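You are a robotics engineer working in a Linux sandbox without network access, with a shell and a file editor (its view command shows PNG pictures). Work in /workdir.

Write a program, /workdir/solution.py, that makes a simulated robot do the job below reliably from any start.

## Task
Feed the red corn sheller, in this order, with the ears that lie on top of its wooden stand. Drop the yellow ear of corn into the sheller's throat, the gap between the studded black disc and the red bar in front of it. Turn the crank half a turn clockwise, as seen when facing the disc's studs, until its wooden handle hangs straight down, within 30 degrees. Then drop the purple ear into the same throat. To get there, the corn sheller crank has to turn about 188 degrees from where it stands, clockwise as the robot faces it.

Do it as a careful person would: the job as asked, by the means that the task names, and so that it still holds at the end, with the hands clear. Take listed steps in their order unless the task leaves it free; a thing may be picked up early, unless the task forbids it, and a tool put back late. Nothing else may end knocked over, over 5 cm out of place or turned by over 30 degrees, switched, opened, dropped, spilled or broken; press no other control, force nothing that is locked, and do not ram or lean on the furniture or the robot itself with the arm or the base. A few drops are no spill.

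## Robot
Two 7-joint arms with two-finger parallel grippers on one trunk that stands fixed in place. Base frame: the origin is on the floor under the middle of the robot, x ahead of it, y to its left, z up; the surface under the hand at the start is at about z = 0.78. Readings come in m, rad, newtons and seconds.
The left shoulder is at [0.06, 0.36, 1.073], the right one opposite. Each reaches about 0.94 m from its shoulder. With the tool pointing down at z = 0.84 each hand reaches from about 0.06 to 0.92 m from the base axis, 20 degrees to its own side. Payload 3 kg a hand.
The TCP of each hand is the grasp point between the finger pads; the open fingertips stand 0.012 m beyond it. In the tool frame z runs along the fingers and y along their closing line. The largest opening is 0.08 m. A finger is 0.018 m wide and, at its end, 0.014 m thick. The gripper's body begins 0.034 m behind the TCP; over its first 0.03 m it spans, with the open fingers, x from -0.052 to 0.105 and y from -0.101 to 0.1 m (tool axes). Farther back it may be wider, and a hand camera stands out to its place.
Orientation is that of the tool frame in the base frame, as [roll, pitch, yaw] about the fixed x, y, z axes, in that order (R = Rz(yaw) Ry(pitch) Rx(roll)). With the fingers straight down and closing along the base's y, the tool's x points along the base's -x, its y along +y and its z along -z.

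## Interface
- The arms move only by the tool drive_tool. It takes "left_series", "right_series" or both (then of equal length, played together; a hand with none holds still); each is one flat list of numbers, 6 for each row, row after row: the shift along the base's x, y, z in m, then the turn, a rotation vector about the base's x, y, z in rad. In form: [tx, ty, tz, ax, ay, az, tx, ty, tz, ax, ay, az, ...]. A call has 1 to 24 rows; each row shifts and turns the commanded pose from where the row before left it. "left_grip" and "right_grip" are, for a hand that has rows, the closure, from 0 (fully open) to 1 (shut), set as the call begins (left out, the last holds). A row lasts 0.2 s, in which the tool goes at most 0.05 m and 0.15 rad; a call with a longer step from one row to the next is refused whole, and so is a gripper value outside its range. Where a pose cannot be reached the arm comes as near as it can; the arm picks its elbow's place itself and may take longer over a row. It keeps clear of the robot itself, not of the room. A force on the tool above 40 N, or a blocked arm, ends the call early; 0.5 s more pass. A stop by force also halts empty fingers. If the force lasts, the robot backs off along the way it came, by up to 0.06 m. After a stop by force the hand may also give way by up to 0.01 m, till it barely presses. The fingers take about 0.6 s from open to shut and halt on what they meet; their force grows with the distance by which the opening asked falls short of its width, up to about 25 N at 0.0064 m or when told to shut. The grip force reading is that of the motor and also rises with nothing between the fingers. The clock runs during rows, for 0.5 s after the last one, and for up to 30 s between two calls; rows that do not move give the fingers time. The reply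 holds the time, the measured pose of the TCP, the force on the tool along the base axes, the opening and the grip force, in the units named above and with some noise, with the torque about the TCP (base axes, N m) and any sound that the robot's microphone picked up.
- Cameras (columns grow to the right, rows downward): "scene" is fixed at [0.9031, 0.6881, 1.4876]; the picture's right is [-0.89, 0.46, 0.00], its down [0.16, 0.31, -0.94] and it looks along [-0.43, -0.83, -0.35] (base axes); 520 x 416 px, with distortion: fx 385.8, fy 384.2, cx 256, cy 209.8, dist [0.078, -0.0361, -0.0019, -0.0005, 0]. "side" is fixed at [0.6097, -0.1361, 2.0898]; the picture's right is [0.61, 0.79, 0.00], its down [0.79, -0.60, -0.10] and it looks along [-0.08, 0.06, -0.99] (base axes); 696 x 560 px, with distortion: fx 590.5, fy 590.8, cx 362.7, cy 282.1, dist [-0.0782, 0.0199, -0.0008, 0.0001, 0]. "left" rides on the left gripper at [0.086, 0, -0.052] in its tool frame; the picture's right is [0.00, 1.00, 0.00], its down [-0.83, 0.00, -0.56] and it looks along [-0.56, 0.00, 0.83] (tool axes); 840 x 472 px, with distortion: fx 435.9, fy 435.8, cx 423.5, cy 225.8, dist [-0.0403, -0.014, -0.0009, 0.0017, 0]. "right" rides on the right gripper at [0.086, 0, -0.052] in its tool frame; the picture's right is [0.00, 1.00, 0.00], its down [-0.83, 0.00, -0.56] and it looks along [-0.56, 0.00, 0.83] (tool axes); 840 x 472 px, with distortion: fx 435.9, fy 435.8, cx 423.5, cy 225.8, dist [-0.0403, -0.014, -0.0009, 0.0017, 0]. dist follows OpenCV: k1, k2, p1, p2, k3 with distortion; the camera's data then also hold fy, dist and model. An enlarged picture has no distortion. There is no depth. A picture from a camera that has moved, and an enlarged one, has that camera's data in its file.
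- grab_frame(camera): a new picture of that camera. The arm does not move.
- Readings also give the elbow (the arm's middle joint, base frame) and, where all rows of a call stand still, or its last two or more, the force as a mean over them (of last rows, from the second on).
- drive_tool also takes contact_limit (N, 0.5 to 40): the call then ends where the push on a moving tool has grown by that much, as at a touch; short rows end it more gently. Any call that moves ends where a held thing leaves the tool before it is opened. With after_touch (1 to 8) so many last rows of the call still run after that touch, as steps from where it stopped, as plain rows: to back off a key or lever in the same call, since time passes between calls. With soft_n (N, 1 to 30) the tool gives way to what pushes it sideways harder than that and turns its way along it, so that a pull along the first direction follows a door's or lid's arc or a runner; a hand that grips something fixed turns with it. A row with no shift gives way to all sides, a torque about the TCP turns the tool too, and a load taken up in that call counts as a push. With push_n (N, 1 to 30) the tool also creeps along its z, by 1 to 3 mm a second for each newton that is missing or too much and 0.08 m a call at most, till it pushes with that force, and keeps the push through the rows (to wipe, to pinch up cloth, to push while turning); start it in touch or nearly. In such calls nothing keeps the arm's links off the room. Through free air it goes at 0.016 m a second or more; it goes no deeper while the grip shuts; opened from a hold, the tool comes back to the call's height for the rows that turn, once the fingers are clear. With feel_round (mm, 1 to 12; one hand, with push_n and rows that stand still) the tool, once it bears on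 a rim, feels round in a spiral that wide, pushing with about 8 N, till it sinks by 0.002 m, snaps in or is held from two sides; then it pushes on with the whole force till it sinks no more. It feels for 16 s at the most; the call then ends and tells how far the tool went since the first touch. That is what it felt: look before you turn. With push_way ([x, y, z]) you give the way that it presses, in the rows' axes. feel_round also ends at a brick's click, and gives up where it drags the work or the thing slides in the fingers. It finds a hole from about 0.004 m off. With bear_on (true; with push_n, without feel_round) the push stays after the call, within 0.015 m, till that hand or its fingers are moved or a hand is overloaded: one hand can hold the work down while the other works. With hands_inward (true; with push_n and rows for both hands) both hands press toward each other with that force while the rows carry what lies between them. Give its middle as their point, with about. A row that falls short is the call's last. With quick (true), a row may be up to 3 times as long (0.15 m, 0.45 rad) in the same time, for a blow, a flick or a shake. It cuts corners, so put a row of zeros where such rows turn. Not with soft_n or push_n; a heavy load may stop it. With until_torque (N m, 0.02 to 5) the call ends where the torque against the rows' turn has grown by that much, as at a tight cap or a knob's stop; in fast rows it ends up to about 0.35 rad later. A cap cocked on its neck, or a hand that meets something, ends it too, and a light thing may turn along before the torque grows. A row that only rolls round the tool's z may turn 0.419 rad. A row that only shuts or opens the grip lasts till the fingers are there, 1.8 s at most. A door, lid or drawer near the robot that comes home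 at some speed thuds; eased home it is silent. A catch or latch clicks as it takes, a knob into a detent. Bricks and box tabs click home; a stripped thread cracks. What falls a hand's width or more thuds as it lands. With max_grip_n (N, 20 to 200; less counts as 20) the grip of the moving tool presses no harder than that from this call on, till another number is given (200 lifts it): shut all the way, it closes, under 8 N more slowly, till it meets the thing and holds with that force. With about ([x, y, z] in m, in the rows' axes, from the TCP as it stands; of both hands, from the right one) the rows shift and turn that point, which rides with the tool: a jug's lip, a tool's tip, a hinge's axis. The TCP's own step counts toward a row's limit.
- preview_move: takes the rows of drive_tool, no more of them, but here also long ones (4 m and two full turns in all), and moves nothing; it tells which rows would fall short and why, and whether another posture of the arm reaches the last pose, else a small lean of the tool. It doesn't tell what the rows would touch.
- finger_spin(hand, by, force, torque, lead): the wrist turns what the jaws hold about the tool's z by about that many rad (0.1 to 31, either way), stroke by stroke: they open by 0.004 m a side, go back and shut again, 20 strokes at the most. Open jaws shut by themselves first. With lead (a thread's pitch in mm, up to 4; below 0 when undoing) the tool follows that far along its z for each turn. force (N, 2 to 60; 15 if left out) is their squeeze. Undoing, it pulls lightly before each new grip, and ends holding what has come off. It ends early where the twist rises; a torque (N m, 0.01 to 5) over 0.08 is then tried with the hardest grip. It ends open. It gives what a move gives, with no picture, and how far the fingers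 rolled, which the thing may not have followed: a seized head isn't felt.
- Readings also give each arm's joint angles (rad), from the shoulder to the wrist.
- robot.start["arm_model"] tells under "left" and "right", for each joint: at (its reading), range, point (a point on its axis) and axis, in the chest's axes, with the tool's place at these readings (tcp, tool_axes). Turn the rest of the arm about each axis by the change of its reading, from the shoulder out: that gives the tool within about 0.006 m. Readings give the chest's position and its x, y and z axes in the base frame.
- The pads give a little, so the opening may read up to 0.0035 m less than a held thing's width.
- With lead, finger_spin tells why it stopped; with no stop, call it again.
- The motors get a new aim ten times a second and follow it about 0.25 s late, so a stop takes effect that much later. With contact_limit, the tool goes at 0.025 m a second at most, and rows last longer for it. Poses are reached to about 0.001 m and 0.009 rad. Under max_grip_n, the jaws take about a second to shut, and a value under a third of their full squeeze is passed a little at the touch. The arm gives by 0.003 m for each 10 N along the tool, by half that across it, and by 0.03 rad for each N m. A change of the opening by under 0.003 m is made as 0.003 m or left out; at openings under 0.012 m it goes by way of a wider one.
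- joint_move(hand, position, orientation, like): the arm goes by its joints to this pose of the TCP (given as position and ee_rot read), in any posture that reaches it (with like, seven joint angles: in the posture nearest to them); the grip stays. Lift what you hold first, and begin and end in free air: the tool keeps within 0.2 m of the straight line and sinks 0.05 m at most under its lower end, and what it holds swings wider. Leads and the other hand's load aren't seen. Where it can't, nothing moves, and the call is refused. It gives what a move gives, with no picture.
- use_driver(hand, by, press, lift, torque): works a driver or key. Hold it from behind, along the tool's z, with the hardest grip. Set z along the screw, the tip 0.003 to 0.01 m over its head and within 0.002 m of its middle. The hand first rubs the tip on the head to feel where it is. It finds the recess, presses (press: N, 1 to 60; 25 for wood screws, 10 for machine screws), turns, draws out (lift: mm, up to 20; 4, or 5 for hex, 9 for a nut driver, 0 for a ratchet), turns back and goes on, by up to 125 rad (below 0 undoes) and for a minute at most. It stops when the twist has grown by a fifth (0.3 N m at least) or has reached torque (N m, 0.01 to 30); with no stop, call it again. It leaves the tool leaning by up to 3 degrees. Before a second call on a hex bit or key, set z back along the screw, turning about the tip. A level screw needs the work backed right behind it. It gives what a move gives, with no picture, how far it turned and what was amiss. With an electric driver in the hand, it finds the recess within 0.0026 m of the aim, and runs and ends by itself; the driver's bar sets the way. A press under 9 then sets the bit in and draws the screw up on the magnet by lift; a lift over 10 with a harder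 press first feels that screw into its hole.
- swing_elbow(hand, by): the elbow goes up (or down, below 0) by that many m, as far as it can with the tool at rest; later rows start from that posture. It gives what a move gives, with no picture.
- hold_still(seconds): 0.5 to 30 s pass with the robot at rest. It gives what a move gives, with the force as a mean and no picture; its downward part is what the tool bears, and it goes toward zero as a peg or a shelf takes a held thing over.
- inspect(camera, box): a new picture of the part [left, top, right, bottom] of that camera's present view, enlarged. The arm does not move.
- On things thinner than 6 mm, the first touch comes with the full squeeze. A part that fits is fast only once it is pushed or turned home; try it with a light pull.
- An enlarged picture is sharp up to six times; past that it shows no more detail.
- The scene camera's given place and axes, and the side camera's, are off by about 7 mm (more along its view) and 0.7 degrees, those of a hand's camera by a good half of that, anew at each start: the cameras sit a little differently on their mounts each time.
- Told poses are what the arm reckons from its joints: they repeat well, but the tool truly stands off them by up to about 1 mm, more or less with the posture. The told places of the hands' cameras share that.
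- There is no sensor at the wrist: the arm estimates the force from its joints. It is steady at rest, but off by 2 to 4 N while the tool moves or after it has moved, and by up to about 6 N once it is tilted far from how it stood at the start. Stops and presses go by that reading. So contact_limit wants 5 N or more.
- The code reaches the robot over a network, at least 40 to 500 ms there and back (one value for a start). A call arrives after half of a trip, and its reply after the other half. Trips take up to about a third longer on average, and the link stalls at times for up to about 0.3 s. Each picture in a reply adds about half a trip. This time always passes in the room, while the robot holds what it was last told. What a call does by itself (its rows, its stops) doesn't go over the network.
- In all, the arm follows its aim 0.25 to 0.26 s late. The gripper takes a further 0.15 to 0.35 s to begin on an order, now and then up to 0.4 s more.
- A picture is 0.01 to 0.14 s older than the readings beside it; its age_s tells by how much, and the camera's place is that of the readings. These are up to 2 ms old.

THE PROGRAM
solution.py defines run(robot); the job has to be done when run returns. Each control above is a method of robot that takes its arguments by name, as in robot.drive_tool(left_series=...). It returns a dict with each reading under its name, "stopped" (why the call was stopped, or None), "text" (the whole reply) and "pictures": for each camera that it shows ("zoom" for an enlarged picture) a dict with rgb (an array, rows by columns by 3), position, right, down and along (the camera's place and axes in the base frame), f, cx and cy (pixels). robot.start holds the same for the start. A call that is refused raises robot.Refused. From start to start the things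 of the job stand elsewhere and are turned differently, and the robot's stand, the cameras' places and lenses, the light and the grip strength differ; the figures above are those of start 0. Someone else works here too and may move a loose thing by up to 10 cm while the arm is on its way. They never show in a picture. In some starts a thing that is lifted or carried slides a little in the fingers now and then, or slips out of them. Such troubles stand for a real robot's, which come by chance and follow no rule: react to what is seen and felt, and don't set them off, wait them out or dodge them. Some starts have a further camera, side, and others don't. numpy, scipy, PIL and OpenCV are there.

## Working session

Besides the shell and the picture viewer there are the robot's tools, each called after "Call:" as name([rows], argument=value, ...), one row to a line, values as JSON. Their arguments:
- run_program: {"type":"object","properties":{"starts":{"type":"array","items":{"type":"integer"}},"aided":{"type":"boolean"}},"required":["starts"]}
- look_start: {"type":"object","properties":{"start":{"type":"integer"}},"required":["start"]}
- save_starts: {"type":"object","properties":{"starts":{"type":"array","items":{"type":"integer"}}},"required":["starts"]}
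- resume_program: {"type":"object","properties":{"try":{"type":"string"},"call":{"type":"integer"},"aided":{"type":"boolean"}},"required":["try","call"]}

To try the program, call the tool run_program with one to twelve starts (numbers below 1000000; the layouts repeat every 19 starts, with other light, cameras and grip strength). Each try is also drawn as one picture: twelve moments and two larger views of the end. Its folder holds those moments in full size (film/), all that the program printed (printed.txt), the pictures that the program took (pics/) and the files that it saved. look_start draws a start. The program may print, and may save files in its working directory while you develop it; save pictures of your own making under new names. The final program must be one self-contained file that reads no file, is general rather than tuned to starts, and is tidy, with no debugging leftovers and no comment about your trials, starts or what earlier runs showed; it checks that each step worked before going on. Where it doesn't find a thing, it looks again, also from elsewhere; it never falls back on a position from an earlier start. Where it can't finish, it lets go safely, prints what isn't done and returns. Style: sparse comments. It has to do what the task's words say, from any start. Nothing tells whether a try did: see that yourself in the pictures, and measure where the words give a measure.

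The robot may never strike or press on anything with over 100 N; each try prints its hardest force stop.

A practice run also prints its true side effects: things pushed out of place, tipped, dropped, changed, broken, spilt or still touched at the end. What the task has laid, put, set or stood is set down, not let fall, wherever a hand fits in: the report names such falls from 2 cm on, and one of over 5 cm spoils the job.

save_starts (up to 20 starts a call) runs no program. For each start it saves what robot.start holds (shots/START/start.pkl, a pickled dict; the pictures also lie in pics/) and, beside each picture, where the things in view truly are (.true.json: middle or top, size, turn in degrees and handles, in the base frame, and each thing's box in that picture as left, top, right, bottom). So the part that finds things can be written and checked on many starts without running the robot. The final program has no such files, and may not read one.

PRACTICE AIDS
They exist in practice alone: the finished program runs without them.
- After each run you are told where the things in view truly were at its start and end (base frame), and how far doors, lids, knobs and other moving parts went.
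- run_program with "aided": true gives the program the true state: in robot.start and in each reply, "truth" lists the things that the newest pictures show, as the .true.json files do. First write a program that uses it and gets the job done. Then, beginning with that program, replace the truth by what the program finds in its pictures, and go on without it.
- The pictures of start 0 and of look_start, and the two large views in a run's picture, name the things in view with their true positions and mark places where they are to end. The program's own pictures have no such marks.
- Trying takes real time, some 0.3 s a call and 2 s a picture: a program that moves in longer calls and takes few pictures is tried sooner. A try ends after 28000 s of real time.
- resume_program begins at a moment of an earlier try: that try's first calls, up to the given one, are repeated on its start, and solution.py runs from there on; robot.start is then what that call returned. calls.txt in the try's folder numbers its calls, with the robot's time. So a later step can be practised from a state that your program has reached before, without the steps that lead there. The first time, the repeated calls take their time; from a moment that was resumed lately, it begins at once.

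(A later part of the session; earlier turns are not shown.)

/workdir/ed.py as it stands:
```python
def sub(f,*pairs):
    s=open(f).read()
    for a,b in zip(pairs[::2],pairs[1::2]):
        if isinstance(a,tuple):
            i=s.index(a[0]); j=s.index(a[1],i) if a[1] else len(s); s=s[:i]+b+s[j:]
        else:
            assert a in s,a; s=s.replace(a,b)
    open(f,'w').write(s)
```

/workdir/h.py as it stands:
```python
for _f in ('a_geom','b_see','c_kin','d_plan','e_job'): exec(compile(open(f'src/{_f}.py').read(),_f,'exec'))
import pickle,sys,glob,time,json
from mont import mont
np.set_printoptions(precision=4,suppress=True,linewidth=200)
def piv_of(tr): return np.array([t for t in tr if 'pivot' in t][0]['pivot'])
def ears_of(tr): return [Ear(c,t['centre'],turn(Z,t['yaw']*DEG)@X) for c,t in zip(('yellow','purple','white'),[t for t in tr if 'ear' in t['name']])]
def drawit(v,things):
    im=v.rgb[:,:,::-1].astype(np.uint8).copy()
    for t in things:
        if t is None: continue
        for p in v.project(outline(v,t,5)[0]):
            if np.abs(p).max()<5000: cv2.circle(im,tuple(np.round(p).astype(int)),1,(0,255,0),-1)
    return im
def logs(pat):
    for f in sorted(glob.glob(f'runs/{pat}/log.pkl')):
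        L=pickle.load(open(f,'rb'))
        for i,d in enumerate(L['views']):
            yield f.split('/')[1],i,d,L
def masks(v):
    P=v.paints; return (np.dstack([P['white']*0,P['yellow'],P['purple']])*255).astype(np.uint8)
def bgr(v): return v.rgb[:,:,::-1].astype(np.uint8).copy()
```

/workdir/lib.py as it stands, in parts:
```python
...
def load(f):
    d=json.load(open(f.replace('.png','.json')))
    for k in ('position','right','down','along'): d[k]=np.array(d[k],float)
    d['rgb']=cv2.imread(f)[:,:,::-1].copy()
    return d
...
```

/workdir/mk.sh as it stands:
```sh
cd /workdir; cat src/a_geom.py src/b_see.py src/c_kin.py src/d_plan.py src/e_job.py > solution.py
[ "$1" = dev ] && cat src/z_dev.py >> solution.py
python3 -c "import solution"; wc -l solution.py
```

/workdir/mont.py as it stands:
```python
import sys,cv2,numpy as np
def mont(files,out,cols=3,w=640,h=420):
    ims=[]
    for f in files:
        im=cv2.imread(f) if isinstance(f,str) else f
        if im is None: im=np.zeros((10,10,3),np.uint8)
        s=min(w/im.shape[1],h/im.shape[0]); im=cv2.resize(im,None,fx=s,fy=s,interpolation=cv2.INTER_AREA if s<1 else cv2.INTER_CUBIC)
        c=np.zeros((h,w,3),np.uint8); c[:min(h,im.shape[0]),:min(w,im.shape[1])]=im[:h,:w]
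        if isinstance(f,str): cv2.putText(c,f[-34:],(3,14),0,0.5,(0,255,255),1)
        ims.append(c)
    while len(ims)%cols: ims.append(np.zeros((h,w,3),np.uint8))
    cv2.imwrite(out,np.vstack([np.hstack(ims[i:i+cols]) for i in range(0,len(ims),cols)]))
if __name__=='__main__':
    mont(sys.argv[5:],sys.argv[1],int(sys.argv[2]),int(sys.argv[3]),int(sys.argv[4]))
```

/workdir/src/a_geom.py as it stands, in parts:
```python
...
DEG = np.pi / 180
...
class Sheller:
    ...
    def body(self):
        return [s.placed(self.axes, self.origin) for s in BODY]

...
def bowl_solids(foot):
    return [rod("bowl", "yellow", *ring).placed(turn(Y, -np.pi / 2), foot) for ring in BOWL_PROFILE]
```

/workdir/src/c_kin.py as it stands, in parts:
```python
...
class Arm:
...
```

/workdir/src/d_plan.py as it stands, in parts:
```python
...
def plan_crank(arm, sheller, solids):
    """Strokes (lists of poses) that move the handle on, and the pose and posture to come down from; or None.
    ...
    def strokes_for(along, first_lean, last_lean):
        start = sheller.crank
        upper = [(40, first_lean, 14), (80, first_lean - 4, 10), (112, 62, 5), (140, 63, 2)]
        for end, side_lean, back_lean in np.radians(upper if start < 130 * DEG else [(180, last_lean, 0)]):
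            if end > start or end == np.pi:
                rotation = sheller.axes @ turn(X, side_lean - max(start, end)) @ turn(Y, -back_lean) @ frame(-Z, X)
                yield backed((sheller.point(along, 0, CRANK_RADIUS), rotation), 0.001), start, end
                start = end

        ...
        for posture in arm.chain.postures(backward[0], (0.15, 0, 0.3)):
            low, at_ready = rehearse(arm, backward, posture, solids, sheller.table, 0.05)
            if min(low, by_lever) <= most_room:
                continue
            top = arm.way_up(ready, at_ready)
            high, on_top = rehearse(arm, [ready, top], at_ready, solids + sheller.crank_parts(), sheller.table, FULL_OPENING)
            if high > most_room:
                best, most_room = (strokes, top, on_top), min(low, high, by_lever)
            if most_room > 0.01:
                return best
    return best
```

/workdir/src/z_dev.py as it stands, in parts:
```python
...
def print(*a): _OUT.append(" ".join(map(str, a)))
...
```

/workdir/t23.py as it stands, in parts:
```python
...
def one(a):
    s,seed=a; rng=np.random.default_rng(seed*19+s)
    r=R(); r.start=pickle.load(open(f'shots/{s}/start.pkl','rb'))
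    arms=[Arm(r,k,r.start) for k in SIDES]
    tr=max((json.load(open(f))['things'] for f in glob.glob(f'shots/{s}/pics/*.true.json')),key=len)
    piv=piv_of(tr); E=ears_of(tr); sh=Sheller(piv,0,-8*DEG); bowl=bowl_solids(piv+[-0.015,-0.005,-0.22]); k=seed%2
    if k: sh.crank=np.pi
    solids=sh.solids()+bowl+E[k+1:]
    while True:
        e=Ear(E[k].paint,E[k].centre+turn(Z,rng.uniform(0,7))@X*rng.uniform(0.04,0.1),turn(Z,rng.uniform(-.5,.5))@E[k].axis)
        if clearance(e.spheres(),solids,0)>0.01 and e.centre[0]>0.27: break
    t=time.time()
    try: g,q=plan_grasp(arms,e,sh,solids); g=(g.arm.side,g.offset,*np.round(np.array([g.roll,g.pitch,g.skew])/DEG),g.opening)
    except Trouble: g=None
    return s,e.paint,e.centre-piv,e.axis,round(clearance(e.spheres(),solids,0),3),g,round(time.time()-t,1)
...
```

Call:
run_program(starts=[4,10,17,28,15,16,6,11], aided=true)

```text
start 4: the program ran to its end; ended at 172 s after 84 calls; force stops 0; side effects: none; picture: runs/016_start4/film.png
truly, at the start (base frame, m): dried corn ear middle [0.462, -0.057, 0.799], turned -74.0 degrees; corn sheller's throat top [0.625, -0.08, 0.985], turned 0.0 degrees; corn sheller crank middle [0.691, -0.077, 1.022], turned to 172.0 degrees (shut 0.0, open 360.0); dried corn ear middle [0.534, 0.271, 0.799], turned -176.0 degrees
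truly, at the end (base frame, m): dried corn ear middle [0.631, -0.073, 1.008], turned -89.0 degrees; corn sheller's throat top [0.625, -0.08, 0.985], turned 0.0 degrees; corn sheller crank middle [0.691, -0.08, 0.978], turned to 359.2 degrees (shut 0.0, open 360.0); dried corn ear middle [0.605, -0.083, 1.036], turned -87.0 degrees
truly, parts that move: corn sheller crank turns from 0 (shut) to 360 (open) degrees: 172 at the start, 171.8 to 359.2 on the way, 359.2 at the end
Both ears are in the throat and the crank's handle hangs down.
cpu 13 feeds 2 turns 1 stops 0

start 10: the program ran to its end; ended at 202 s after 85 calls; force stops 0; side effects: none; picture: runs/016_start10/film.png
truly, at the start (base frame, m): dried corn ear middle [0.332, -0.036, 0.799], turned -7.0 degrees; corn sheller's throat top [0.575, -0.13, 0.985], turned 0.0 degrees; corn sheller crank middle [0.641, -0.127, 1.022], turned to 172.0 degrees (shut 0.0, open 360.0); dried corn ear middle [0.4, 0.139, 0.799], turned -131.0 degrees
truly, at the end (base frame, m): dried corn ear middle [0.581, -0.128, 1.008], turned -89.0 degrees; corn sheller's throat top [0.575, -0.13, 0.985], turned 0.0 degrees; corn sheller crank middle [0.641, -0.13, 0.978], turned to 359.8 degrees (shut 0.0, open 360.0); dried corn ear middle [0.555, -0.14, 1.036], turned 93.0 degrees
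truly, parts that move: corn sheller crank turns from 0 (shut) to 360 (open) degrees: 172 at the start, 172 to 359.8 on the way, 359.8 at the end
Both ears are in the throat and the crank's handle hangs down.
cpu 13 feeds 2 turns 1 stops 0

start 17: the program ran to its end; ended at 187 s after 95 calls; force stops 0; side effects: none; picture: runs/016_start17/film.png
truly, at the start (base frame, m): dried corn ear middle [0.429, -0.031, 0.799], turned -94.0 degrees; corn sheller's throat top [0.575, -0.08, 0.985], turned 0.0 degrees; corn sheller crank middle [0.641, -0.077, 1.022], turned to 172.0 degrees (shut 0.0, open 360.0); dried corn ear middle [0.534, 0.15, 0.799], turned 28.0 degrees
truly, at the end (base frame, m): dried corn ear middle [0.581, -0.075, 1.008], turned -89.0 degrees; corn sheller's throat top [0.575, -0.08, 0.985], turned 0.0 degrees; corn sheller crank middle [0.641, -0.081, 0.978], turned to 358.3 degrees (shut 0.0, open 360.0); dried corn ear middle [0.555, -0.082, 1.036], turned 93.0 degrees
truly, parts that move: corn sheller crank turns from 0 (shut) to 360 (open) degrees: 172 at the start, 171.3 to 358.3 on the way, 358.3 at the end
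Both ears are in the throat and the crank's handle hangs down.
cpu 14 feeds 2 turns 2 stops 0

start 28: the program ran to its end; ended at 172 s after 95 calls; force stops 0; side effects: none; picture: runs/016_start28/film.png
truly, at the start (base frame, m): dried corn ear middle [0.366, -0.081, 0.799], turned -48.0 degrees; corn sheller's throat top [0.575, -0.13, 0.985], turned 0.0 degrees; corn sheller crank middle [0.641, -0.127, 1.022], turned to 172.0 degrees (shut 0.0, open 360.0); dried corn ear middle [0.38, 0.156, 0.799], turned 168.0 degrees
truly, at the end (base frame, m): dried corn ear middle [0.581, -0.128, 1.008], turned -89.0 degrees; corn sheller's throat top [0.575, -0.13, 0.985], turned 0.0 degrees; corn sheller crank middle [0.641, -0.131, 0.978], turned to 357.5 degrees (shut 0.0, open 360.0); dried corn ear middle [0.555, -0.14, 1.036], turned 93.0 degrees
truly, parts that move: corn sheller crank turns from 0 (shut) to 360 (open) degrees: 172 at the start, 172 to 357.5 on the way, 357.5 at the end
Both ears are in the throat and the crank's handle hangs down.
cpu 14 feeds 2 turns 2 stops 0

start 15: the program ran to its end; ended at 174 s after 84 calls; force stops 0; side effects: none; picture: runs/016_start15/film.png
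truly, at the start (base frame, m): dried corn ear middle [0.451, -0.029, 0.799], turned -83.0 degrees; corn sheller's throat top [0.625, -0.08, 0.985], turned 0.0 degrees; corn sheller crank middle [0.691, -0.077, 1.022], turned to 172.0 degrees (shut 0.0, open 360.0); dried corn ear middle [0.523, 0.224, 0.799], turned -176.0 degrees
truly, at the end (base frame, m): dried corn ear middle [0.631, -0.079, 1.008], turned -89.0 degrees; corn sheller's throat top [0.625, -0.08, 0.985], turned 0.0 degrees; corn sheller crank middle [0.691, -0.08, 0.978], turned to 360.2 degrees (shut 0.0, open 360.0); dried corn ear middle [0.605, -0.078, 1.037], turned -87.0 degrees
truly, parts that move: corn sheller crank turns from 0 (shut) to 360 (open) degrees: 172 at the start, 171.1 to 360.3 on the way, 360.2 at the end
Both ears are in the throat and the crank's handle hangs down.
cpu 13 feeds 2 turns 1 stops 0

start 16: the program ran to its end; ended at 173 s after 84 calls; force stops 0; side effects: none; picture: runs/016_start16/film.png
truly, at the start (base frame, m): dried corn ear middle [0.434, -0.124, 0.799], turned -127.0 degrees; corn sheller's throat top [0.625, -0.18, 0.985], turned 0.0 degrees; corn sheller crank middle [0.691, -0.177, 1.022], turned to 172.0 degrees (shut 0.0, open 360.0); dried corn ear middle [0.553, 0.171, 0.799], turned -157.0 degrees
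truly, at the end (base frame, m): dried corn ear middle [0.631, -0.178, 1.008], turned -89.0 degrees; corn sheller's throat top [0.625, -0.18, 0.985], turned 0.0 degrees; corn sheller crank middle [0.691, -0.18, 0.978], turned to 360.1 degrees (shut 0.0, open 360.0); dried corn ear middle [0.605, -0.189, 1.036], turned 93.0 degrees
truly, parts that move: corn sheller crank turns from 0 (shut) to 360 (open) degrees: 172 at the start, 170.8 to 360.1 on the way, 360.1 at the end
Both ears are in the throat and the crank's handle hangs down.
cpu 13 feeds 2 turns 1 stops 0

start 6: the program ran to its end; ended at 175 s after 95 calls; force stops 0; side effects: none; picture: runs/016_start6/film.png
truly, at the start (base frame, m): dried corn ear middle [0.406, -0.079, 0.799], turned -65.0 degrees; corn sheller's throat top [0.625, -0.13, 0.985], turned 0.0 degrees; corn sheller crank middle [0.691, -0.127, 1.022], turned to 172.0 degrees (shut 0.0, open 360.0); dried corn ear middle [0.454, 0.184, 0.799], turned -143.0 degrees
truly, at the end (base frame, m): dried corn ear middle [0.63, -0.123, 1.008], turned -89.0 degrees; corn sheller's throat top [0.625, -0.13, 0.985], turned 0.0 degrees; corn sheller crank middle [0.691, -0.131, 0.978], turned to 358.1 degrees (shut 0.0, open 360.0); dried corn ear middle [0.605, -0.136, 1.036], turned -87.0 degrees
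truly, parts that move: corn sheller crank turns from 0 (shut) to 360 (open) degrees: 172 at the start, 171.9 to 358.1 on the way, 358.1 at the end
Both ears are in the throat and the crank's handle hangs down.
cpu 14 feeds 2 turns 2 stops 0

start 11: the program ran to its end; ended at 156 s after 84 calls; force stops 0; side effects: none; picture: runs/016_start11/film.png
truly, at the start (base frame, m): dried corn ear middle [0.459, -0.044, 0.799], turned 80.0 degrees; corn sheller's throat top [0.625, -0.13, 0.985], turned 0.0 degrees; corn sheller crank middle [0.691, -0.127, 1.022], turned to 172.0 degrees (shut 0.0, open 360.0); dried corn ear middle [0.509, 0.118, 0.799], turned 129.0 degrees
truly, at the end (base frame, m): dried corn ear middle [0.63, -0.132, 1.008], turned 89.0 degrees; corn sheller's throat top [0.625, -0.13, 0.985], turned 0.0 degrees; corn sheller crank middle [0.691, -0.13, 0.978], turned to 359.9 degrees (shut 0.0, open 360.0); dried corn ear middle [0.605, -0.131, 1.037], turned 87.0 degrees
truly, parts that move: corn sheller crank turns from 0 (shut) to 360 (open) degrees: 172 at the start, 171.9 to 359.9 on the way, 359.9 at the end
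Both ears are in the throat and the crank's handle hangs down.
cpu 13 feeds 2 turns 1 stops 0
```

```bash
cd /workdir && for s in 4 15 17 6; do echo == $s; sed -n '/find_ear/,/turn_crank/p' runs/016_start$s/trace.txt | grep -E 'arc|grip|read_crank|go ' | cut -c1-200 ; done
```

```text
== 4
  read_crank -> None -8.3  TRUE [-0.02   0.007  0.01 ]y-89.0t4 crank-8.0 [-0.116  0.351 -0.199]y-176.0t1
    go -> True right t=75.2 P([ 0.184 -0.     0.188],z[ 0.241  0.482 -0.842],x[ 0.971 -0.119  0.209]) w=0.0801 F=[ 0.  -2.1  1.9]  
    go -> True right t=77.7 P([0.195 0.021 0.15 ],z[ 0.241  0.482 -0.842],x[ 0.971 -0.119  0.209]) w=0.0801 F=[-1.  -0.6  0.4]  
    grip -> 0.027 right t=79.5 P([0.195 0.021 0.15 ],z[ 0.24   0.48  -0.844],x[ 0.971 -0.119  0.208]) w=0.0268 F=[ 0.  -0.6  0.2]  
      arc right t=80.5 P([0.195 0.021 0.15 ],z[ 0.24   0.48  -0.844],x[ 0.971 -0.119  0.208]) w=0.0268 F=[ 0.1 -0.4  0.2]  
      arc right t=83.9 P([ 0.194 -0.093  0.119],z[ 0.235  0.953 -0.191],x[ 0.972 -0.23   0.049]) w=0.0268 F=[2.3 5.5 9.8]  
      arc right t=86.1 P([ 0.194 -0.095  0.118],z[ 0.177  0.554 -0.813],x[ 0.984 -0.099  0.146]) w=0.0268 F=[0.3 2.3 7.2]  
      arc right t=89.0 P([ 0.194 -0.148  0.026],z[ 0.166  0.948 -0.27 ],x[ 0.986 -0.159  0.047]) w=0.0266 F=[-0.9 -3.6 -1.3]  
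      arc right t=91.3 P([ 0.194 -0.149  0.029],z[ 0.09   0.513 -0.854],x[ 0.996 -0.046  0.077]) w=0.0268 F=[-4.7  0.6  4.7]  
      arc right t=93.9 P([ 0.195 -0.14  -0.055],z[ 0.082  0.887 -0.455],x[ 0.997 -0.071  0.042]) w=0.0266 F=[ 0.6 -2.9 -0.2]  
      arc right t=95.5 P([ 0.194 -0.14  -0.055],z[ 0.031  0.579 -0.814],x[ 1.    -0.017  0.026]) w=0.0266 F=[ 0.3 -3.9  1.1]  
      arc right t=97.8 P([ 0.194 -0.096 -0.114],z[ 0.028  0.892 -0.452],x[ 1.    -0.024  0.014]) w=0.0266 F=[ 1.4 -3.   1. ]  
    grip -> 0.050 right t=99.4 P([ 0.194 -0.096 -0.114],z[ 0.028  0.892 -0.452],x[ 1.    -0.024  0.014]) w=0.0495 F=[-0.2 -1.3  1.4]  
    go -> True right t=101.8 P([ 0.19  -0.221 -0.05 ],z[ 0.03   0.891 -0.452],x[ 1.    -0.026  0.014]) w=0.0495 F=[ 0.9 -2.3  0.8]  
    grip -> 0.080 right t=103.2 P([ 0.19 -0.22 -0.05],z[ 0.028  0.892 -0.452],x[ 1.    -0.024  0.014]) w=0.0796 F=[ 0.9 -2.7  0.5]  
    go -> True right t=107.5 P([ 0.03  -0.178  0.267],z[ 0.064  0.185 -0.981],x[-0.306 -0.932 -0.196]) w=0.0796 F=[0.5 0.1 2.5]  
  read_crank -> None 179.2  TRUE [-0.019  0.007  0.01 ]y-89.0t3 crank179.2 [-0.116  0.351 -0.199]y-176.0t1
  grip -> 0.076 left t=127.0 P([-0.157  0.348 -0.06 ],z[-0.002 -0.001 -1.   ],x[-0.996 -0.086  0.002]) w=0.0759 F=[ 0.9  0.1 -0.7]  
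  go -> True left t=128.4 P([-0.125  0.35  -0.149],z[ 0.    -0.006 -1.   ],x[-0.996 -0.087  0.   ]) w=0.0759 F=[-1.1  0.4 -0.1]  
  go -> True left t=131.7 P([-0.123  0.352 -0.2  ],z[ 0.    -0.004 -1.   ],x[-0.996 -0.087 -0.   ]) w=0.0759 F=[-0.1  0.2  0.7]  
  grip -> 0.038 left t=133.7 P([-0.123  0.353 -0.2  ],z[ 0.    -0.004 -1.   ],x[-0.997 -0.081  0.   ]) w=0.0383 F=[0.  0.4 0.7]  
  go -> True left t=135.7 P([-0.158  0.347 -0.061],z[-0.004  0.    -1.   ],x[-0.996 -0.088  0.004]) w=0.0383 F=[ 1.3  1.4 -4.1]  
  go -> True left t=140.9 P([-0.049 -0.007  0.135],z[ 0.09   0.001 -0.996],x[ 0.006 -1.    -0.   ]) w=0.0383 F=[ 0.3  0.1 -1.9]  
  go -> True left t=142.5 P([-0.049 -0.006  0.135],z[ 0.174  0.029 -0.984],x[ 0.021 -0.999 -0.026]) w=0.0383 F=[-0.6  0.6 -2.3]  
  go -> True left t=146.2 P([-0.049 -0.005  0.062],z[ 0.174  0.031 -0.984],x[ 0.021 -0.999 -0.028]) w=0.0383 F=[-0.5 -1.1 -2.4]  
  grip -> 0.047 left t=147.9 P([-0.049 -0.005  0.062],z[ 0.175  0.029 -0.984],x[ 0.021 -0.999 -0.026]) w=0.0473 F=[ 0.1 -1.   0. ]  
  go -> True left t=151.0 P([-0.05  -0.004  0.135],z[ 0.175  0.029 -0.984],x[ 0.021 -0.999 -0.026]) w=0.0473 F=[ 0.4  1.3 -0.5]  
  go -> True left t=152.7 P([-0.052 -0.002  0.262],z[ 0.177  0.029 -0.984],x[ 0.021 -0.999 -0.026]) w=0.0473 F=[-0.3 -0.3 -1.1]  
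  grip -> 0.080 left t=154.1 P([-0.052 -0.002  0.262],z[ 0.178  0.027 -0.984],x[ 0.021 -0.999 -0.024]) w=0.0801 F=[-0.3  0.   0. ]  
    search_ear -> [Ear(purple,[-0.045 -0.007  0.035],[ 0.066 -0.989 -0.132]),0.878] 
  read_crank -> None 179.1  TRUE [-0.019  0.007  0.01 ]y-89.0t3 crank179.2 [-0.045 -0.003  0.038]y-87.0t5
== 15
  read_crank -> None -9.1  TRUE [-0.023  0.002  0.009]y-89.0t48 crank-8.0 [-0.13   0.304 -0.2  ]y-176.0t1
    go -> True right t=74.2 P([ 0.184 -0.003  0.183],z[ 0.235  0.609 -0.757],x[ 0.972 -0.147  0.184]) w=0.0799 F=[-2.2 -0.4  1.1]  
    go -> True right t=76.8 P([0.194 0.025 0.148],z[ 0.234  0.61  -0.757],x[ 0.972 -0.147  0.182]) w=0.0799 F=[-1.  -0.5  2.2]  
    grip -> 0.027 right t=79.5 P([0.194 0.025 0.148],z[ 0.234  0.611 -0.756],x[ 0.972 -0.145  0.184]) w=0.0266 F=[-2.4  0.7 -1.1]  
      arc right t=80.4 P([0.195 0.025 0.148],z[ 0.234  0.612 -0.755],x[ 0.972 -0.145  0.184]) w=0.0266 F=[-3.4  0.6 -1.9]  
      arc right t=83.8 P([ 0.194 -0.092  0.118],z[ 0.232  0.972 -0.033],x[ 0.973 -0.232  0.014]) w=0.027 F=[-1.7  7.2  3.7]  
      arc right t=86.0 P([ 0.195 -0.096  0.121],z[ 0.178  0.689 -0.702],x[ 0.984 -0.121  0.131]) w=0.0266 F=[-0.3  0.9  3.9]  
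      arc right t=89.0 P([ 0.195 -0.15   0.031],z[ 0.172  0.98  -0.098],x[ 0.985 -0.17   0.023]) w=0.0266 F=[-5.  -2.7  9.1]  
      arc right t=91.4 P([ 0.195 -0.148  0.029],z[ 0.088  0.495 -0.864],x[ 0.996 -0.04   0.079]) w=0.027 F=[-1.1 -1.1  2.7]  
      arc right t=93.9 P([ 0.195 -0.139 -0.055],z[ 0.08   0.881 -0.466],x[ 0.997 -0.068  0.043]) w=0.0266 F=[ 1.9 -3.6 -1.9]  
      arc right t=95.5 P([ 0.195 -0.139 -0.055],z[ 0.029  0.576 -0.817],x[ 1.    -0.011  0.028]) w=0.0266 F=[-2.6 -4.2 -1.7]  
      arc right t=97.9 P([ 0.194 -0.096 -0.114],z[ 0.028  0.889 -0.457],x[ 1.    -0.022  0.018]) w=0.0266 F=[-0.6 -5.3 -3.2]  
    grip -> 0.050 right t=100.9 P([ 0.194 -0.096 -0.115],z[ 0.028  0.889 -0.457],x[ 1.    -0.022  0.018]) w=0.0497 F=[-2.1 -2.8  1.2]  
    go -> True right t=103.0 P([ 0.19  -0.219 -0.051],z[ 0.028  0.889 -0.457],x[ 1.    -0.022  0.018]) w=0.0497 F=[-2.9 -0.2 -0.9]  
    grip -> 0.080 right t=104.6 P([ 0.19  -0.219 -0.051],z[ 0.028  0.889 -0.457],x[ 1.    -0.022  0.018]) w=0.0799 F=[-2.9 -0.3 -0.6]  
    go -> True right t=108.9 P([ 0.031 -0.177  0.267],z[ 0.062  0.186 -0.981],x[-0.305 -0.932 -0.196]) w=0.0799 F=[-0.1 -0.3  0. ]  
  read_crank -> None 180.1  TRUE [-0.022  0.001  0.009]y-89.0t45 crank180.3 [-0.13   0.304 -0.2  ]y-176.0t1
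  grip -> 0.076 left t=128.5 P([-0.168  0.3   -0.061],z[ 0.002  0.001 -1.   ],x[-0.996 -0.092 -0.002]) w=0.076 F=[-1.3  0.4 -0.2]  
  go -> True left t=129.8 P([-0.137  0.303 -0.151],z[-0.     0.002 -1.   ],x[-0.996 -0.092  0.   ]) w=0.076 F=[-0.8  0.9 -0.4]  
  go -> True left t=133.1 P([-0.137  0.305 -0.201],z[ 0.001  0.002 -1.   ],x[-0.997 -0.083 -0.001]) w=0.076 F=[-0.8 -1.3  0.3]  
  grip -> 0.038 left t=135.1 P([-0.137  0.305 -0.201],z[ 0.004  0.002 -1.   ],x[-0.997 -0.077 -0.004]) w=0.0382 F=[-0.1 -0.8  0.5]  
  go -> True left t=137.2 P([-0.169  0.3   -0.061],z[-0.     0.002 -1.   ],x[-0.996 -0.085  0.   ]) w=0.0382 F=[-0.2 -1.8 -3.1]  
  go -> True left t=143.1 P([-0.046 -0.007  0.134],z[ 0.09  -0.005 -0.996],x[ 0.004 -1.     0.005]) w=0.0382 F=[ 0.1 -0.3 -1.2]  
  go -> True left t=145.2 P([-0.05  -0.006  0.134],z[ 0.176  0.023 -0.984],x[ 0.013 -1.    -0.021]) w=0.0382 F=[-1.4  0.9 -2.5]  
  go -> True left t=149.0 P([-0.049 -0.006  0.06 ],z[ 0.176  0.023 -0.984],x[ 0.013 -1.    -0.021]) w=0.0382 F=[0.3 0.6 0. ]  
  grip -> 0.047 left t=150.4 P([-0.049 -0.006  0.06 ],z[ 0.176  0.023 -0.984],x[ 0.013 -1.    -0.021]) w=0.0472 F=[0.4 0.4 1. ]  
  go -> True left t=153.5 P([-0.049 -0.005  0.135],z[ 0.175  0.023 -0.984],x[ 0.013 -1.    -0.021]) w=0.0472 F=[-1.2  0.2 -0.2]  
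  go -> True left t=155.1 P([-0.048 -0.005  0.26 ],z[ 0.175  0.023 -0.984],x[ 0.013 -1.    -0.021]) w=0.0472 F=[-0.2  1.  -1. ]  
  grip -> 0.080 left t=156.5 P([-0.048 -0.005  0.261],z[ 0.176  0.023 -0.984],x[ 0.013 -1.    -0.021]) w=0.0799 F=[-1.1  0.8 -0.7]  
    search_ear -> [Ear(purple,[-0.046  0.005  0.037],[ 0.048 -0.999  0.001]),0.852] 
  read_crank -> None 180.1  TRUE [-0.022  0.001  0.009]y-89.0t45 crank180.2 [-0.048  0.002  0.038]y-87.0t47
== 17
  read_crank -> None -8.4  TRUE [-0.02   0.005  0.011]y-89.0t4 crank-8.0 [-0.066  0.229 -0.198]y28.0t1
    go -> True right t=68.8 P([0.183 0.009 0.191],z[ 0.242  0.297 -0.923],x[ 0.97  -0.071  0.232]) w=0.08 F=[-1.7 -0.9  0.8]  
    go -> True right t=71.3 P([0.194 0.023 0.149],z[ 0.242  0.295 -0.924],x[ 0.97  -0.071  0.232]) w=0.08 F=[-0.2  1.4  0. ]  
    grip -> 0.027 right t=73.5 P([0.194 0.023 0.149],z[ 0.237  0.293 -0.926],x[ 0.972 -0.07   0.226]) w=0.0267 F=[-0.8  1.7 -0.3]  
      arc right t=74.4 P([0.194 0.023 0.149],z[ 0.237  0.293 -0.926],x[ 0.972 -0.07   0.226]) w=0.0267 F=[-1.3  1.9 -0.3]  
      arc right t=77.7 P([ 0.194 -0.093  0.12 ],z[ 0.236  0.889 -0.393],x[ 0.972 -0.215  0.098]) w=0.0266 F=[0.3 7.3 6.3]  
      arc right t=79.8 P([ 0.194 -0.096  0.118],z[ 0.172  0.37  -0.913],x[ 0.985 -0.065  0.159]) w=0.0269 F=[-0.7  3.8  2.6]  
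      arc right t=82.7 P([ 0.195 -0.148  0.029],z[ 0.165  0.872 -0.461],x[ 0.986 -0.145  0.079]) w=0.0269 F=[-1.9  2.2  6.1]  
      arc right t=84.4 P([ 0.194 -0.149  0.029],z[ 0.083  0.506 -0.859],x[ 0.997 -0.042  0.072]) w=0.0269 F=[-1.8 -1.4  2.3]  
      arc right t=86.9 P([ 0.194 -0.141 -0.051],z[ 0.081  0.883 -0.462],x[ 0.997 -0.071  0.04 ]) w=0.0269 F=[-3.8 -3.9  6.1]  
      arc right t=89.1 P([ 0.194 -0.139 -0.054],z[ 0.031  0.575 -0.818],x[ 1.    -0.017  0.026]) w=0.0267 F=[-0.6  0.7  0.3]  
      arc right t=91.2 P([ 0.194 -0.098 -0.111],z[ 0.034  0.892 -0.45 ],x[ 0.999 -0.029  0.019]) w=0.0269 F=[-6.3 -2.7  8.7]  
    grip -> 0.050 right t=92.9 P([ 0.194 -0.097 -0.111],z[ 0.034  0.892 -0.45 ],x[ 0.999 -0.029  0.019]) w=0.0498 F=[-1.7  1.   1.5]  
    go -> True right t=95.2 P([ 0.189 -0.222 -0.047],z[ 0.034  0.892 -0.45 ],x[ 0.999 -0.029  0.019]) w=0.0498 F=[-1.9  1.2  0.3]  
    grip -> 0.080 right t=96.5 P([ 0.189 -0.222 -0.047],z[ 0.034  0.892 -0.45 ],x[ 0.999 -0.029  0.019]) w=0.0798 F=[-2.   0.8  0.4]  
    go -> True right t=100.5 P([ 0.03  -0.178  0.269],z[ 0.062  0.186 -0.981],x[-0.312 -0.93  -0.196]) w=0.0798 F=[ 0.4 -0.7 -0.9]  
  read_crank -> None 138.5  TRUE [-0.019  0.004  0.011]y-89.0t3 crank138.9 [-0.066  0.229 -0.198]y28.0t1
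    go -> True right t=107.7 P([ 0.195 -0.108 -0.067],z[ 0.001  0.217 -0.976],x[1.    0.004 0.002]) w=0.0798 F=[-0.1 -0.9 -0.5]  
    go -> True right t=110.2 P([ 0.195 -0.099 -0.112],z[ 0.002  0.217 -0.976],x[1.    0.002 0.002]) w=0.0798 F=[ 0.3 -1.1  1. ]  
    grip -> 0.027 right t=111.7 P([ 0.195 -0.099 -0.112],z[-0.     0.217 -0.976],x[ 1.     0.002 -0.   ]) w=0.0269 F=[-1.1 -1.3  0.5]  
      arc right t=112.6 P([ 0.195 -0.099 -0.112],z[-0.     0.217 -0.976],x[ 1.     0.002 -0.   ]) w=0.0269 F=[-1.7 -1.6  0.6]  
      arc right t=115.5 P([ 0.195 -0.004 -0.148],z[-0.002  0.808 -0.589],x[ 1.     0.002 -0.   ]) w=0.0269 F=[-6.  -5.6  3.7]  
    grip -> 0.050 right t=117.0 P([ 0.195 -0.004 -0.148],z[-0.002  0.808 -0.589],x[ 1.     0.002 -0.   ]) w=0.0498 F=[-1.9  1.9  0.2]  
    go -> True right t=119.3 P([ 0.195 -0.116 -0.065],z[-0.002  0.808 -0.589],x[ 1.     0.002 -0.   ]) w=0.0498 F=[-2.6  0.2  1.1]  
    grip -> 0.080 right t=120.6 P([ 0.195 -0.117 -0.065],z[-0.002  0.808 -0.589],x[ 1.     0.002 -0.   ]) w=0.0798 F=[-3.1  0.3  1. ]  
    go -> True right t=124.8 P([ 0.032 -0.179  0.267],z[ 0.064  0.183 -0.981],x[-0.308 -0.931 -0.194]) w=0.0798 F=[-0.8  0.  -1.1]  
  read_crank -> None 178.1  TRUE [-0.019  0.004  0.011]y-89.0t3 crank178.3 [-0.066  0.229 -0.198]y28.0t1
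  grip -> 0.076 left t=143.8 P([-0.111  0.25  -0.06 ],z[-0.001  0.001 -1.   ],x[-0.876 -0.482 -0.   ]) w=0.0758 F=[1.5 0.  0.6]  
  go -> True left t=145.8 P([-0.072  0.228 -0.149],z[-0.001  0.001 -1.   ],x[-0.876 -0.482 -0.   ]) w=0.0758 F=[ 0.6 -0.5  0. ]  
  go -> True left t=148.8 P([-0.074  0.225 -0.199],z[ 0.002 -0.003 -1.   ],x[-0.889 -0.457 -0.   ]) w=0.0758 F=[ 0.3 -0.5  1.4]  
  grip -> 0.039 left t=151.5 P([-0.074  0.224 -0.2  ],z[ 0.002 -0.003 -1.   ],x[-0.889 -0.459  0.   ]) w=0.0387 F=[ 0.3 -0.1  0.6]  
  go -> True left t=153.6 P([-0.111  0.25  -0.06 ],z[-0.001  0.001 -1.   ],x[-0.878 -0.478  0.   ]) w=0.0387 F=[ 1.1 -1.5 -1.6]  
  go -> True left t=158.2 P([-0.048 -0.009  0.135],z[ 0.089  0.002 -0.996],x[ 0.002 -1.    -0.002]) w=0.0387 F=[ 1.  -0.4 -2.1]  
  go -> True left t=159.6 P([-0.049 -0.006  0.135],z[ 0.17   0.081 -0.982],x[ 0.016 -0.997 -0.08 ]) w=0.0387 F=[-0.1 -1.2 -0.7]  
  go -> True left t=163.3 P([-0.049 -0.006  0.062],z[ 0.17   0.081 -0.982],x[ 0.016 -0.997 -0.08 ]) w=0.0387 F=[ 0.5 -0.9 -0.3]  
  grip -> 0.048 left t=164.9 P([-0.049 -0.006  0.062],z[ 0.17   0.081 -0.982],x[ 0.016 -0.997 -0.08 ]) w=0.0478 F=[ 0.7 -1.   1.1]  
  go -> True left t=167.9 P([-0.048 -0.008  0.135],z[ 0.171  0.082 -0.982],x[ 0.015 -0.997 -0.081]) w=0.0478 F=[ 1.1 -1.3  0.4]  
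  go -> True left t=169.5 P([-0.049 -0.008  0.263],z[ 0.17   0.081 -0.982],x[ 0.016 -0.997 -0.08 ]) w=0.0478 F=[ 1.  -1.1  0.1]  
  grip -> 0.080 left t=170.8 P([-0.049 -0.008  0.263],z[ 0.17   0.081 -0.982],x[ 0.016 -0.997 -0.08 ]) w=0.0798 F=[ 1.  -1.1  0. ]  
    search_ear -> [Ear(purple,[-0.045 -0.004  0.037],[-0.07   0.997  0.026]),0.882] 
  read_crank -> None 178.1  TRUE [-0.019  0.004  0.011]y-89.0t3 crank178.3 [-0.045 -0.003  0.039]y93.0t3
== 6
  read_crank -> None -8.1  TRUE [-0.021  0.008  0.008]y-89.0t48 crank-8.1 [-0.197  0.314 -0.201]y-143.0t1
    go -> True right t=64.5 P([ 0.183 -0.002  0.188],z[ 0.244  0.476 -0.845],x[ 0.97  -0.121  0.212]) w=0.0799 F=[1.7 2.6 0.1]  
    go -> True right t=66.9 P([0.194 0.02  0.15 ],z[ 0.244  0.476 -0.845],x[ 0.97  -0.121  0.212]) w=0.0799 F=[0.9 1.3 0. ]  
    grip -> 0.027 right t=68.3 P([0.194 0.02  0.15 ],z[ 0.244  0.474 -0.846],x[ 0.97  -0.121  0.212]) w=0.0268 F=[ 0.1  1.5 -0.7]  
      arc right t=69.0 P([0.194 0.02  0.15 ],z[ 0.244  0.474 -0.846],x[ 0.97  -0.121  0.212]) w=0.0268 F=[ 0.1  1.4 -0.6]  
      arc right t=72.2 P([ 0.194 -0.095  0.118],z[ 0.244  0.951 -0.193],x[ 0.97  -0.238  0.05 ]) w=0.0268 F=[1.2 6.5 4.9]  
      arc right t=74.2 P([ 0.194 -0.096  0.12 ],z[ 0.176  0.56  -0.81 ],x[ 0.984 -0.1    0.144]) w=0.0266 F=[-0.4  3.9  6.2]  
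      arc right t=77.0 P([ 0.194 -0.151  0.03 ],z[ 0.177  0.949 -0.262],x[ 0.984 -0.17   0.049]) w=0.0266 F=[1.9 1.8 6.4]  
      arc right t=79.0 P([ 0.194 -0.149  0.029],z[ 0.093  0.514 -0.853],x[ 0.996 -0.047  0.08 ]) w=0.0266 F=[0.6 1.6 4. ]  
      arc right t=81.3 P([ 0.194 -0.142 -0.052],z[ 0.092  0.885 -0.456],x[ 0.996 -0.08   0.045]) w=0.0266 F=[0.9 0.  6.7]  
      arc right t=82.7 P([ 0.194 -0.14  -0.054],z[ 0.038  0.58  -0.814],x[ 0.999 -0.023  0.03 ]) w=0.0266 F=[-0.4  0.3  3.3]  
      arc right t=84.7 P([ 0.194 -0.1   -0.112],z[ 0.038  0.888 -0.458],x[ 0.999 -0.033  0.019]) w=0.0268 F=[ 4.1 -2.6  5.5]  
    grip -> 0.050 right t=86.7 P([ 0.194 -0.1   -0.112],z[ 0.038  0.888 -0.458],x[ 0.999 -0.033  0.019]) w=0.0499 F=[2.6 1.4 0.5]  
    go -> True right t=88.9 P([ 0.188 -0.223 -0.047],z[ 0.038  0.888 -0.458],x[ 0.999 -0.033  0.019]) w=0.0499 F=[ 2.9  3.  -0.7]  
    grip -> 0.080 right t=90.1 P([ 0.189 -0.223 -0.047],z[ 0.038  0.888 -0.458],x[ 0.999 -0.033  0.019]) w=0.0797 F=[0.9 3.5 1.3]  
    go -> True right t=94.2 P([ 0.028 -0.178  0.267],z[ 0.062  0.188 -0.98 ],x[-0.309 -0.93  -0.198]) w=0.0797 F=[-0.3  0.9 -1.4]  
  read_crank -> None 139.0  TRUE [-0.02   0.007  0.008]y-89.0t45 crank138.7 [-0.197  0.314 -0.201]y-143.0t1
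    go -> True right t=101.4 P([ 0.194 -0.108 -0.069],z[-0.002  0.225 -0.974],x[ 1.    -0.002 -0.003]) w=0.0797 F=[ 0.2  2.4 -1.3]  
    go -> True right t=103.8 P([ 0.194 -0.098 -0.112],z[-0.001  0.225 -0.974],x[ 1.    -0.002 -0.002]) w=0.0797 F=[0.4 1.1 0.3]  
    grip -> 0.027 right t=105.4 P([ 0.194 -0.099 -0.112],z[-0.002  0.225 -0.974],x[ 1.    -0.002 -0.003]) w=0.0268 F=[ 0.8 -1.7 -0.4]  
      arc right t=106.2 P([ 0.194 -0.099 -0.112],z[-0.002  0.225 -0.974],x[ 1.    -0.002 -0.003]) w=0.0268 F=[ 0.8 -1.6 -0.3]  
      arc right t=109.0 P([ 0.194 -0.005 -0.15 ],z[ 0.006  0.806 -0.592],x[ 1.    -0.005  0.004]) w=0.0268 F=[-3.5 -5.4  1. ]  
    grip -> 0.050 right t=111.1 P([ 0.194 -0.005 -0.15 ],z[ 0.005  0.806 -0.592],x[ 1.    -0.005  0.002]) w=0.0499 F=[0.6 3.4 0.1]  
    go -> True right t=113.2 P([ 0.192 -0.117 -0.067],z[ 0.006  0.807 -0.591],x[ 1.    -0.005  0.004]) w=0.0499 F=[2.2 2.9 0.2]  
    grip -> 0.080 right t=114.4 P([ 0.192 -0.118 -0.067],z[ 0.006  0.806 -0.592],x[ 1.    -0.005  0.004]) w=0.0797 F=[1.9 4.2 0.6]  
    go -> True right t=118.4 P([ 0.029 -0.18   0.266],z[ 0.061  0.183 -0.981],x[-0.316 -0.929 -0.193]) w=0.0797 F=[-0.5  1.5  1. ]  
  read_crank -> None 178.8  TRUE [-0.02   0.007  0.008]y-89.0t45 crank178.1 [-0.197  0.314 -0.201]y-143.0t1
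  grip -> 0.076 left t=135.8 P([-0.228  0.289 -0.06 ],z[ 0.002 -0.008 -1.   ],x[-0.786 -0.618  0.003]) w=0.0758 F=[ 0.  -1.  -1.9]  
  go -> True left t=136.9 P([-0.202  0.309 -0.15 ],z[-0.002 -0.007 -1.   ],x[-0.787 -0.618  0.006]) w=0.0758 F=[-0.2 -0.6  0.3]  
  go -> True left t=139.7 P([-0.202  0.311 -0.2  ],z[ 0.    -0.008 -1.   ],x[-0.796 -0.605  0.005]) w=0.0758 F=[ 0.1 -2.4  1.4]  
  grip -> 0.038 left t=141.4 P([-0.202  0.311 -0.2  ],z[-0.001 -0.007 -1.   ],x[-0.797 -0.604  0.005]) w=0.0383 F=[ 0.1 -2.   1.3]  
  go -> True left t=143.2 P([-0.228  0.289 -0.06 ],z[-0.    -0.007 -1.   ],x[-0.787 -0.617  0.005]) w=0.0383 F=[ 0.7 -1.6 -2.9]  
  go -> True left t=148.6 P([-0.047 -0.007  0.135],z[ 0.089 -0.007 -0.996],x[ 0.002 -1.     0.007]) w=0.0383 F=[-0.3 -2.6 -1.5]  
  go -> True left t=150.3 P([-0.047 -0.007  0.135],z[ 0.175  0.04  -0.984],x[ 0.019 -0.999 -0.037]) w=0.0383 F=[ 2.6 -0.3 -0.7]  
  go -> True left t=153.9 P([-0.047 -0.006  0.063],z[ 0.175  0.039 -0.984],x[ 0.017 -0.999 -0.037]) w=0.0383 F=[-0.5 -0.4 -0.3]  
  grip -> 0.047 left t=155.4 P([-0.047 -0.006  0.063],z[ 0.175  0.039 -0.984],x[ 0.017 -0.999 -0.037]) w=0.0473 F=[-0.5 -0.6  0.7]  
  go -> True left t=158.3 P([-0.047 -0.006  0.134],z[ 0.175  0.04  -0.984],x[ 0.019 -0.999 -0.037]) w=0.0473 F=[-0.8 -1.  -0.7]  
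  go -> True left t=159.7 P([-0.09   0.034  0.259],z[ 0.178  0.037 -0.983],x[ 0.025 -0.999 -0.033]) w=0.0473 F=[-0.9  0.7 -1.9]  
  grip -> 0.080 left t=160.8 P([-0.091  0.034  0.26 ],z[ 0.178  0.037 -0.983],x[ 0.025 -0.999 -0.033]) w=0.0799 F=[-1.2  1.  -1.3]  
    search_ear -> [Ear(purple,[-0.045 -0.01   0.033],[ 0.066 -0.985 -0.157]),0.886] 
  read_crank -> None 178.5  TRUE [-0.021  0.007  0.008]y-89.0t48 crank178.1 [-0.046 -0.006  0.036]y-87.0t5
```

View /workdir/runs/016_start4/film.png

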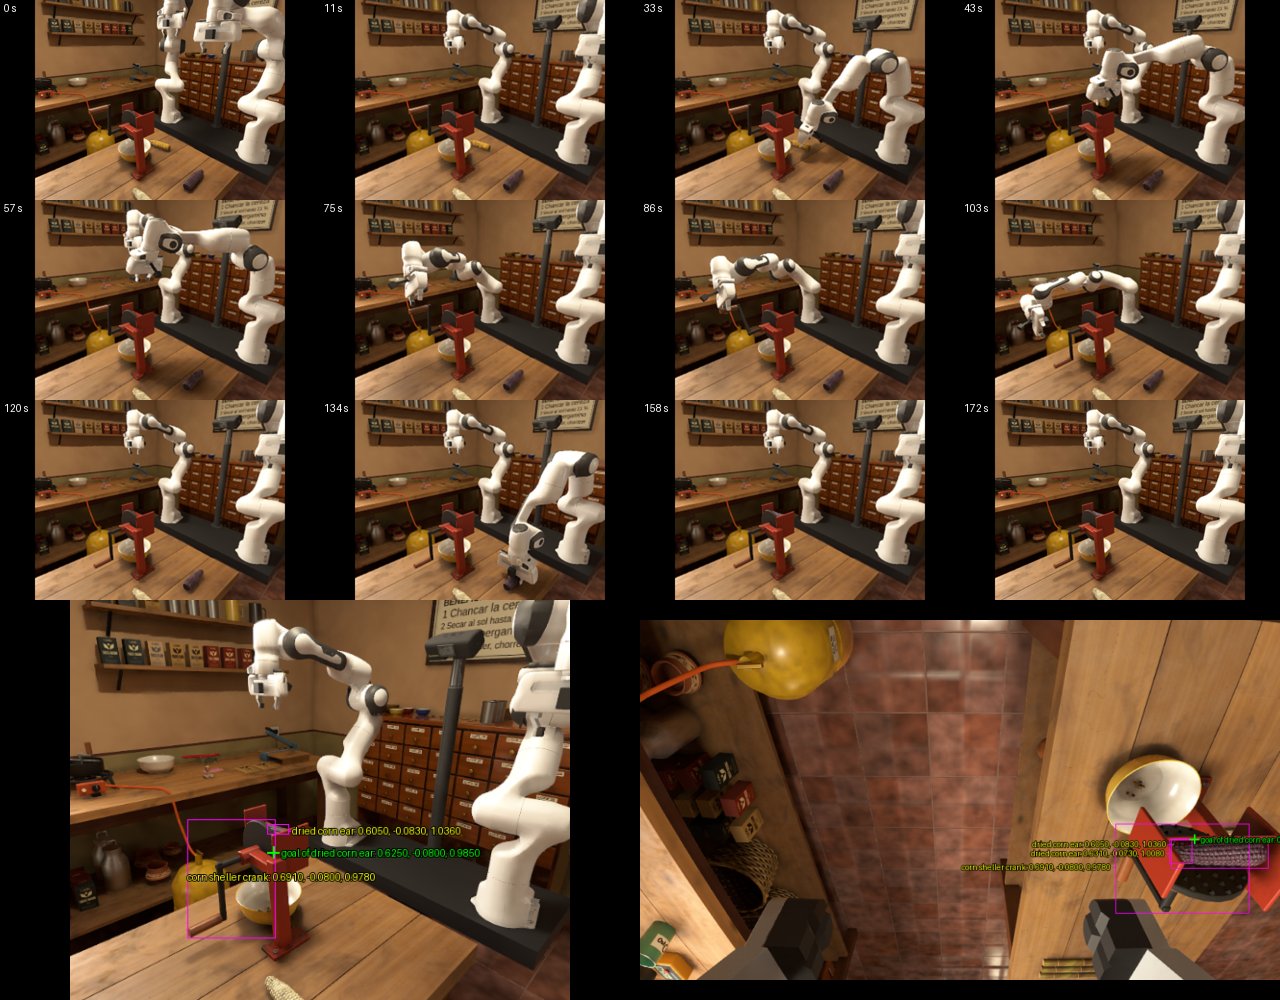

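```bash
cd /workdir && cat > e.py <<'EOF'
from ed import sub
sub('src/d_plan.py', '(112, 62, 5), (140, 63, 2)', '(120, 62, 5), (161, last_lean + 6, 0)', 'start < 130 * DEG', 'start < 150 * DEG', 'rotation), 0.001)', 'rotation), 0.0015)')
EOF
python3 e.py && sh mk.sh dev && cat > t18.py <<'EOF'
from h import *
src=open('src/d_plan.py').read(); exec(src.replace('            if most_room > 0.01','                plan_crank.info = (first_lean, along, last_lean, low, by_lever, high)\n            if most_room > 0.01'))
class R: pass
for s in (0,1,4,6,16):
    r=R(); r.start=pickle.load(open(f'shots/{s}/start.pkl','rb'))
    arm=Arm(r,'right',r.start)
    tr=max((json.load(open(f))['things'] for f in glob.glob(f'shots/{s}/pics/*.true.json')),key=len)
    piv=piv_of(tr); bowl=bowl_solids(piv+[-0.015,-0.005,-0.22]); print(s,piv)
    for c,dx in itertools.product((-9,100,134,152,160,195),(0,0.008)):
        sh=Sheller(piv+[dx,0,0],0,c*DEG); t=time.time()
        p=plan_crank(arm,sh,sh.body()+bowl); print('   ',c,dx,*([np.round(x,3) for x in plan_crank.info] if p else ['NONE']),round(time.time()-t,1))
EOF
python3 t18.py
```

```text
1288 solution.py
0 [ 0.6  -0.18  1.  ]
    -9 0 66 0.195 54 0.019 0.016 0.097 0.0
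    -9 0.008 66 0.195 54 0.019 0.016 0.097 0.0
    100 0 66 0.195 54 0.019 0.025 0.099 0.0
    100 0.008 66 0.195 54 0.019 0.025 0.099 0.0
    134 0 66 0.195 54 0.02 0.031 0.102 0.0
    134 0.008 66 0.195 54 0.02 0.031 0.102 0.0
    152 0 66 0.195 54 0.018 0.018 0.068 0.0
    152 0.008 66 0.195 54 0.018 0.018 0.068 0.0
    160 0 66 0.195 54 0.017 0.018 0.066 0.0
    160 0.008 66 0.195 54 0.017 0.018 0.066 0.0
    195 0 66 0.195 54 0.016 0.008 0.043 0.7
    195 0.008 66 0.195 54 0.016 0.008 0.034 0.7
1 [ 0.6  -0.08  1.  ]
    -9 0 66 0.195 54 0.019 0.016 0.097 0.0
    -9 0.008 66 0.195 54 0.019 0.016 0.097 0.0
    100 0 66 0.195 54 0.019 0.025 0.1 0.0
    100 0.008 66 0.195 54 0.019 0.025 0.1 0.0
    134 0 66 0.195 54 0.02 0.031 0.102 0.0
    134 0.008 66 0.195 54 0.02 0.031 0.102 0.0
    152 0 66 0.195 54 0.018 0.018 0.068 0.0
    152 0.008 66 0.195 54 0.018 0.018 0.068 0.0
    160 0 66 0.195 54 0.017 0.018 0.067 0.0
    160 0.008 66 0.195 54 0.017 0.018 0.067 0.0
    195 0 66 0.195 54 0.012 0.008 0.043 0.7
    195 0.008 66 0.195 54 0.009 0.008 0.035 0.7
4 [ 0.65 -0.08  1.  ]
    -9 0 78 0.195 54 0.019 0.015 0.094 0.1
    -9 0.008 88 0.195 54 0.019 0.016 0.097 0.2
    100 0 66 0.195 54 0.019 0.025 0.1 0.0
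    100 0.008 66 0.195 54 0.019 0.025 0.1 0.0
    134 0 66 0.195 54 0.02 0.031 0.1 0.0
    134 0.008 66 0.195 54 0.02 0.031 0.1 0.0
    152 0 66 0.195 54 0.012 0.018 0.066 0.0
    152 0.008 66 0.178 54 0.011 0.012 0.057 0.3
    160 0 66 0.195 54 0.013 0.018 0.065 0.0
    160 0.008 66 0.185 54 0.012 0.016 0.059 0.1
    195 0 66 0.185 60 0.007 0.009 0.03 0.7
    195 0.008 66 0.178 60 0.005 0.009 0.025 0.8
6 [ 0.65 -0.13  1.  ]
    -9 0 78 0.195 54 0.019 0.015 0.096 0.1
    -9 0.008 78 0.195 54 0.019 0.015 0.094 0.1
    100 0 66 0.195 54 0.019 0.025 0.1 0.0
    100 0.008 66 0.195 54 0.019 0.025 0.1 0.0
    134 0 66 0.195 54 0.02 0.031 0.1 0.0
    134 0.008 66 0.195 54 0.02 0.031 0.1 0.0
    152 0 66 0.195 54 0.011 0.018 0.066 0.0
    152 0.008 66 0.185 54 0.01 0.016 0.06 0.2
    160 0 66 0.195 54 0.012 0.018 0.065 0.0
    160 0.008 66 0.185 54 0.011 0.016 0.059 0.2
    195 0 66 0.195 60 0.005 0.012 0.038 0.7
    195 0.008 NONE 0.6
16 [ 0.65 -0.18  1.  ]
    -9 0 78 0.195 54 0.019 0.015 0.096 0.1
    -9 0.008 78 0.195 54 0.019 0.015 0.096 0.1
    100 0 66 0.195 54 0.019 0.025 0.099 0.0
    100 0.008 66 0.195 54 0.019 0.025 0.099 0.0
    134 0 66 0.195 54 0.02 0.031 0.1 0.0
    134 0.008 66 0.195 54 0.02 0.031 0.1 0.0
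    152 0 66 0.195 54 0.011 0.018 0.066 0.0
    152 0.008 66 0.185 54 0.012 0.016 0.06 0.2
    160 0 66 0.195 54 0.012 0.018 0.065 0.0
    160 0.008 66 0.185 54 0.013 0.016 0.059 0.2
    195 0 66 0.185 60 0.007 0.009 0.029 0.7
    195 0.008 NONE 0.7
```

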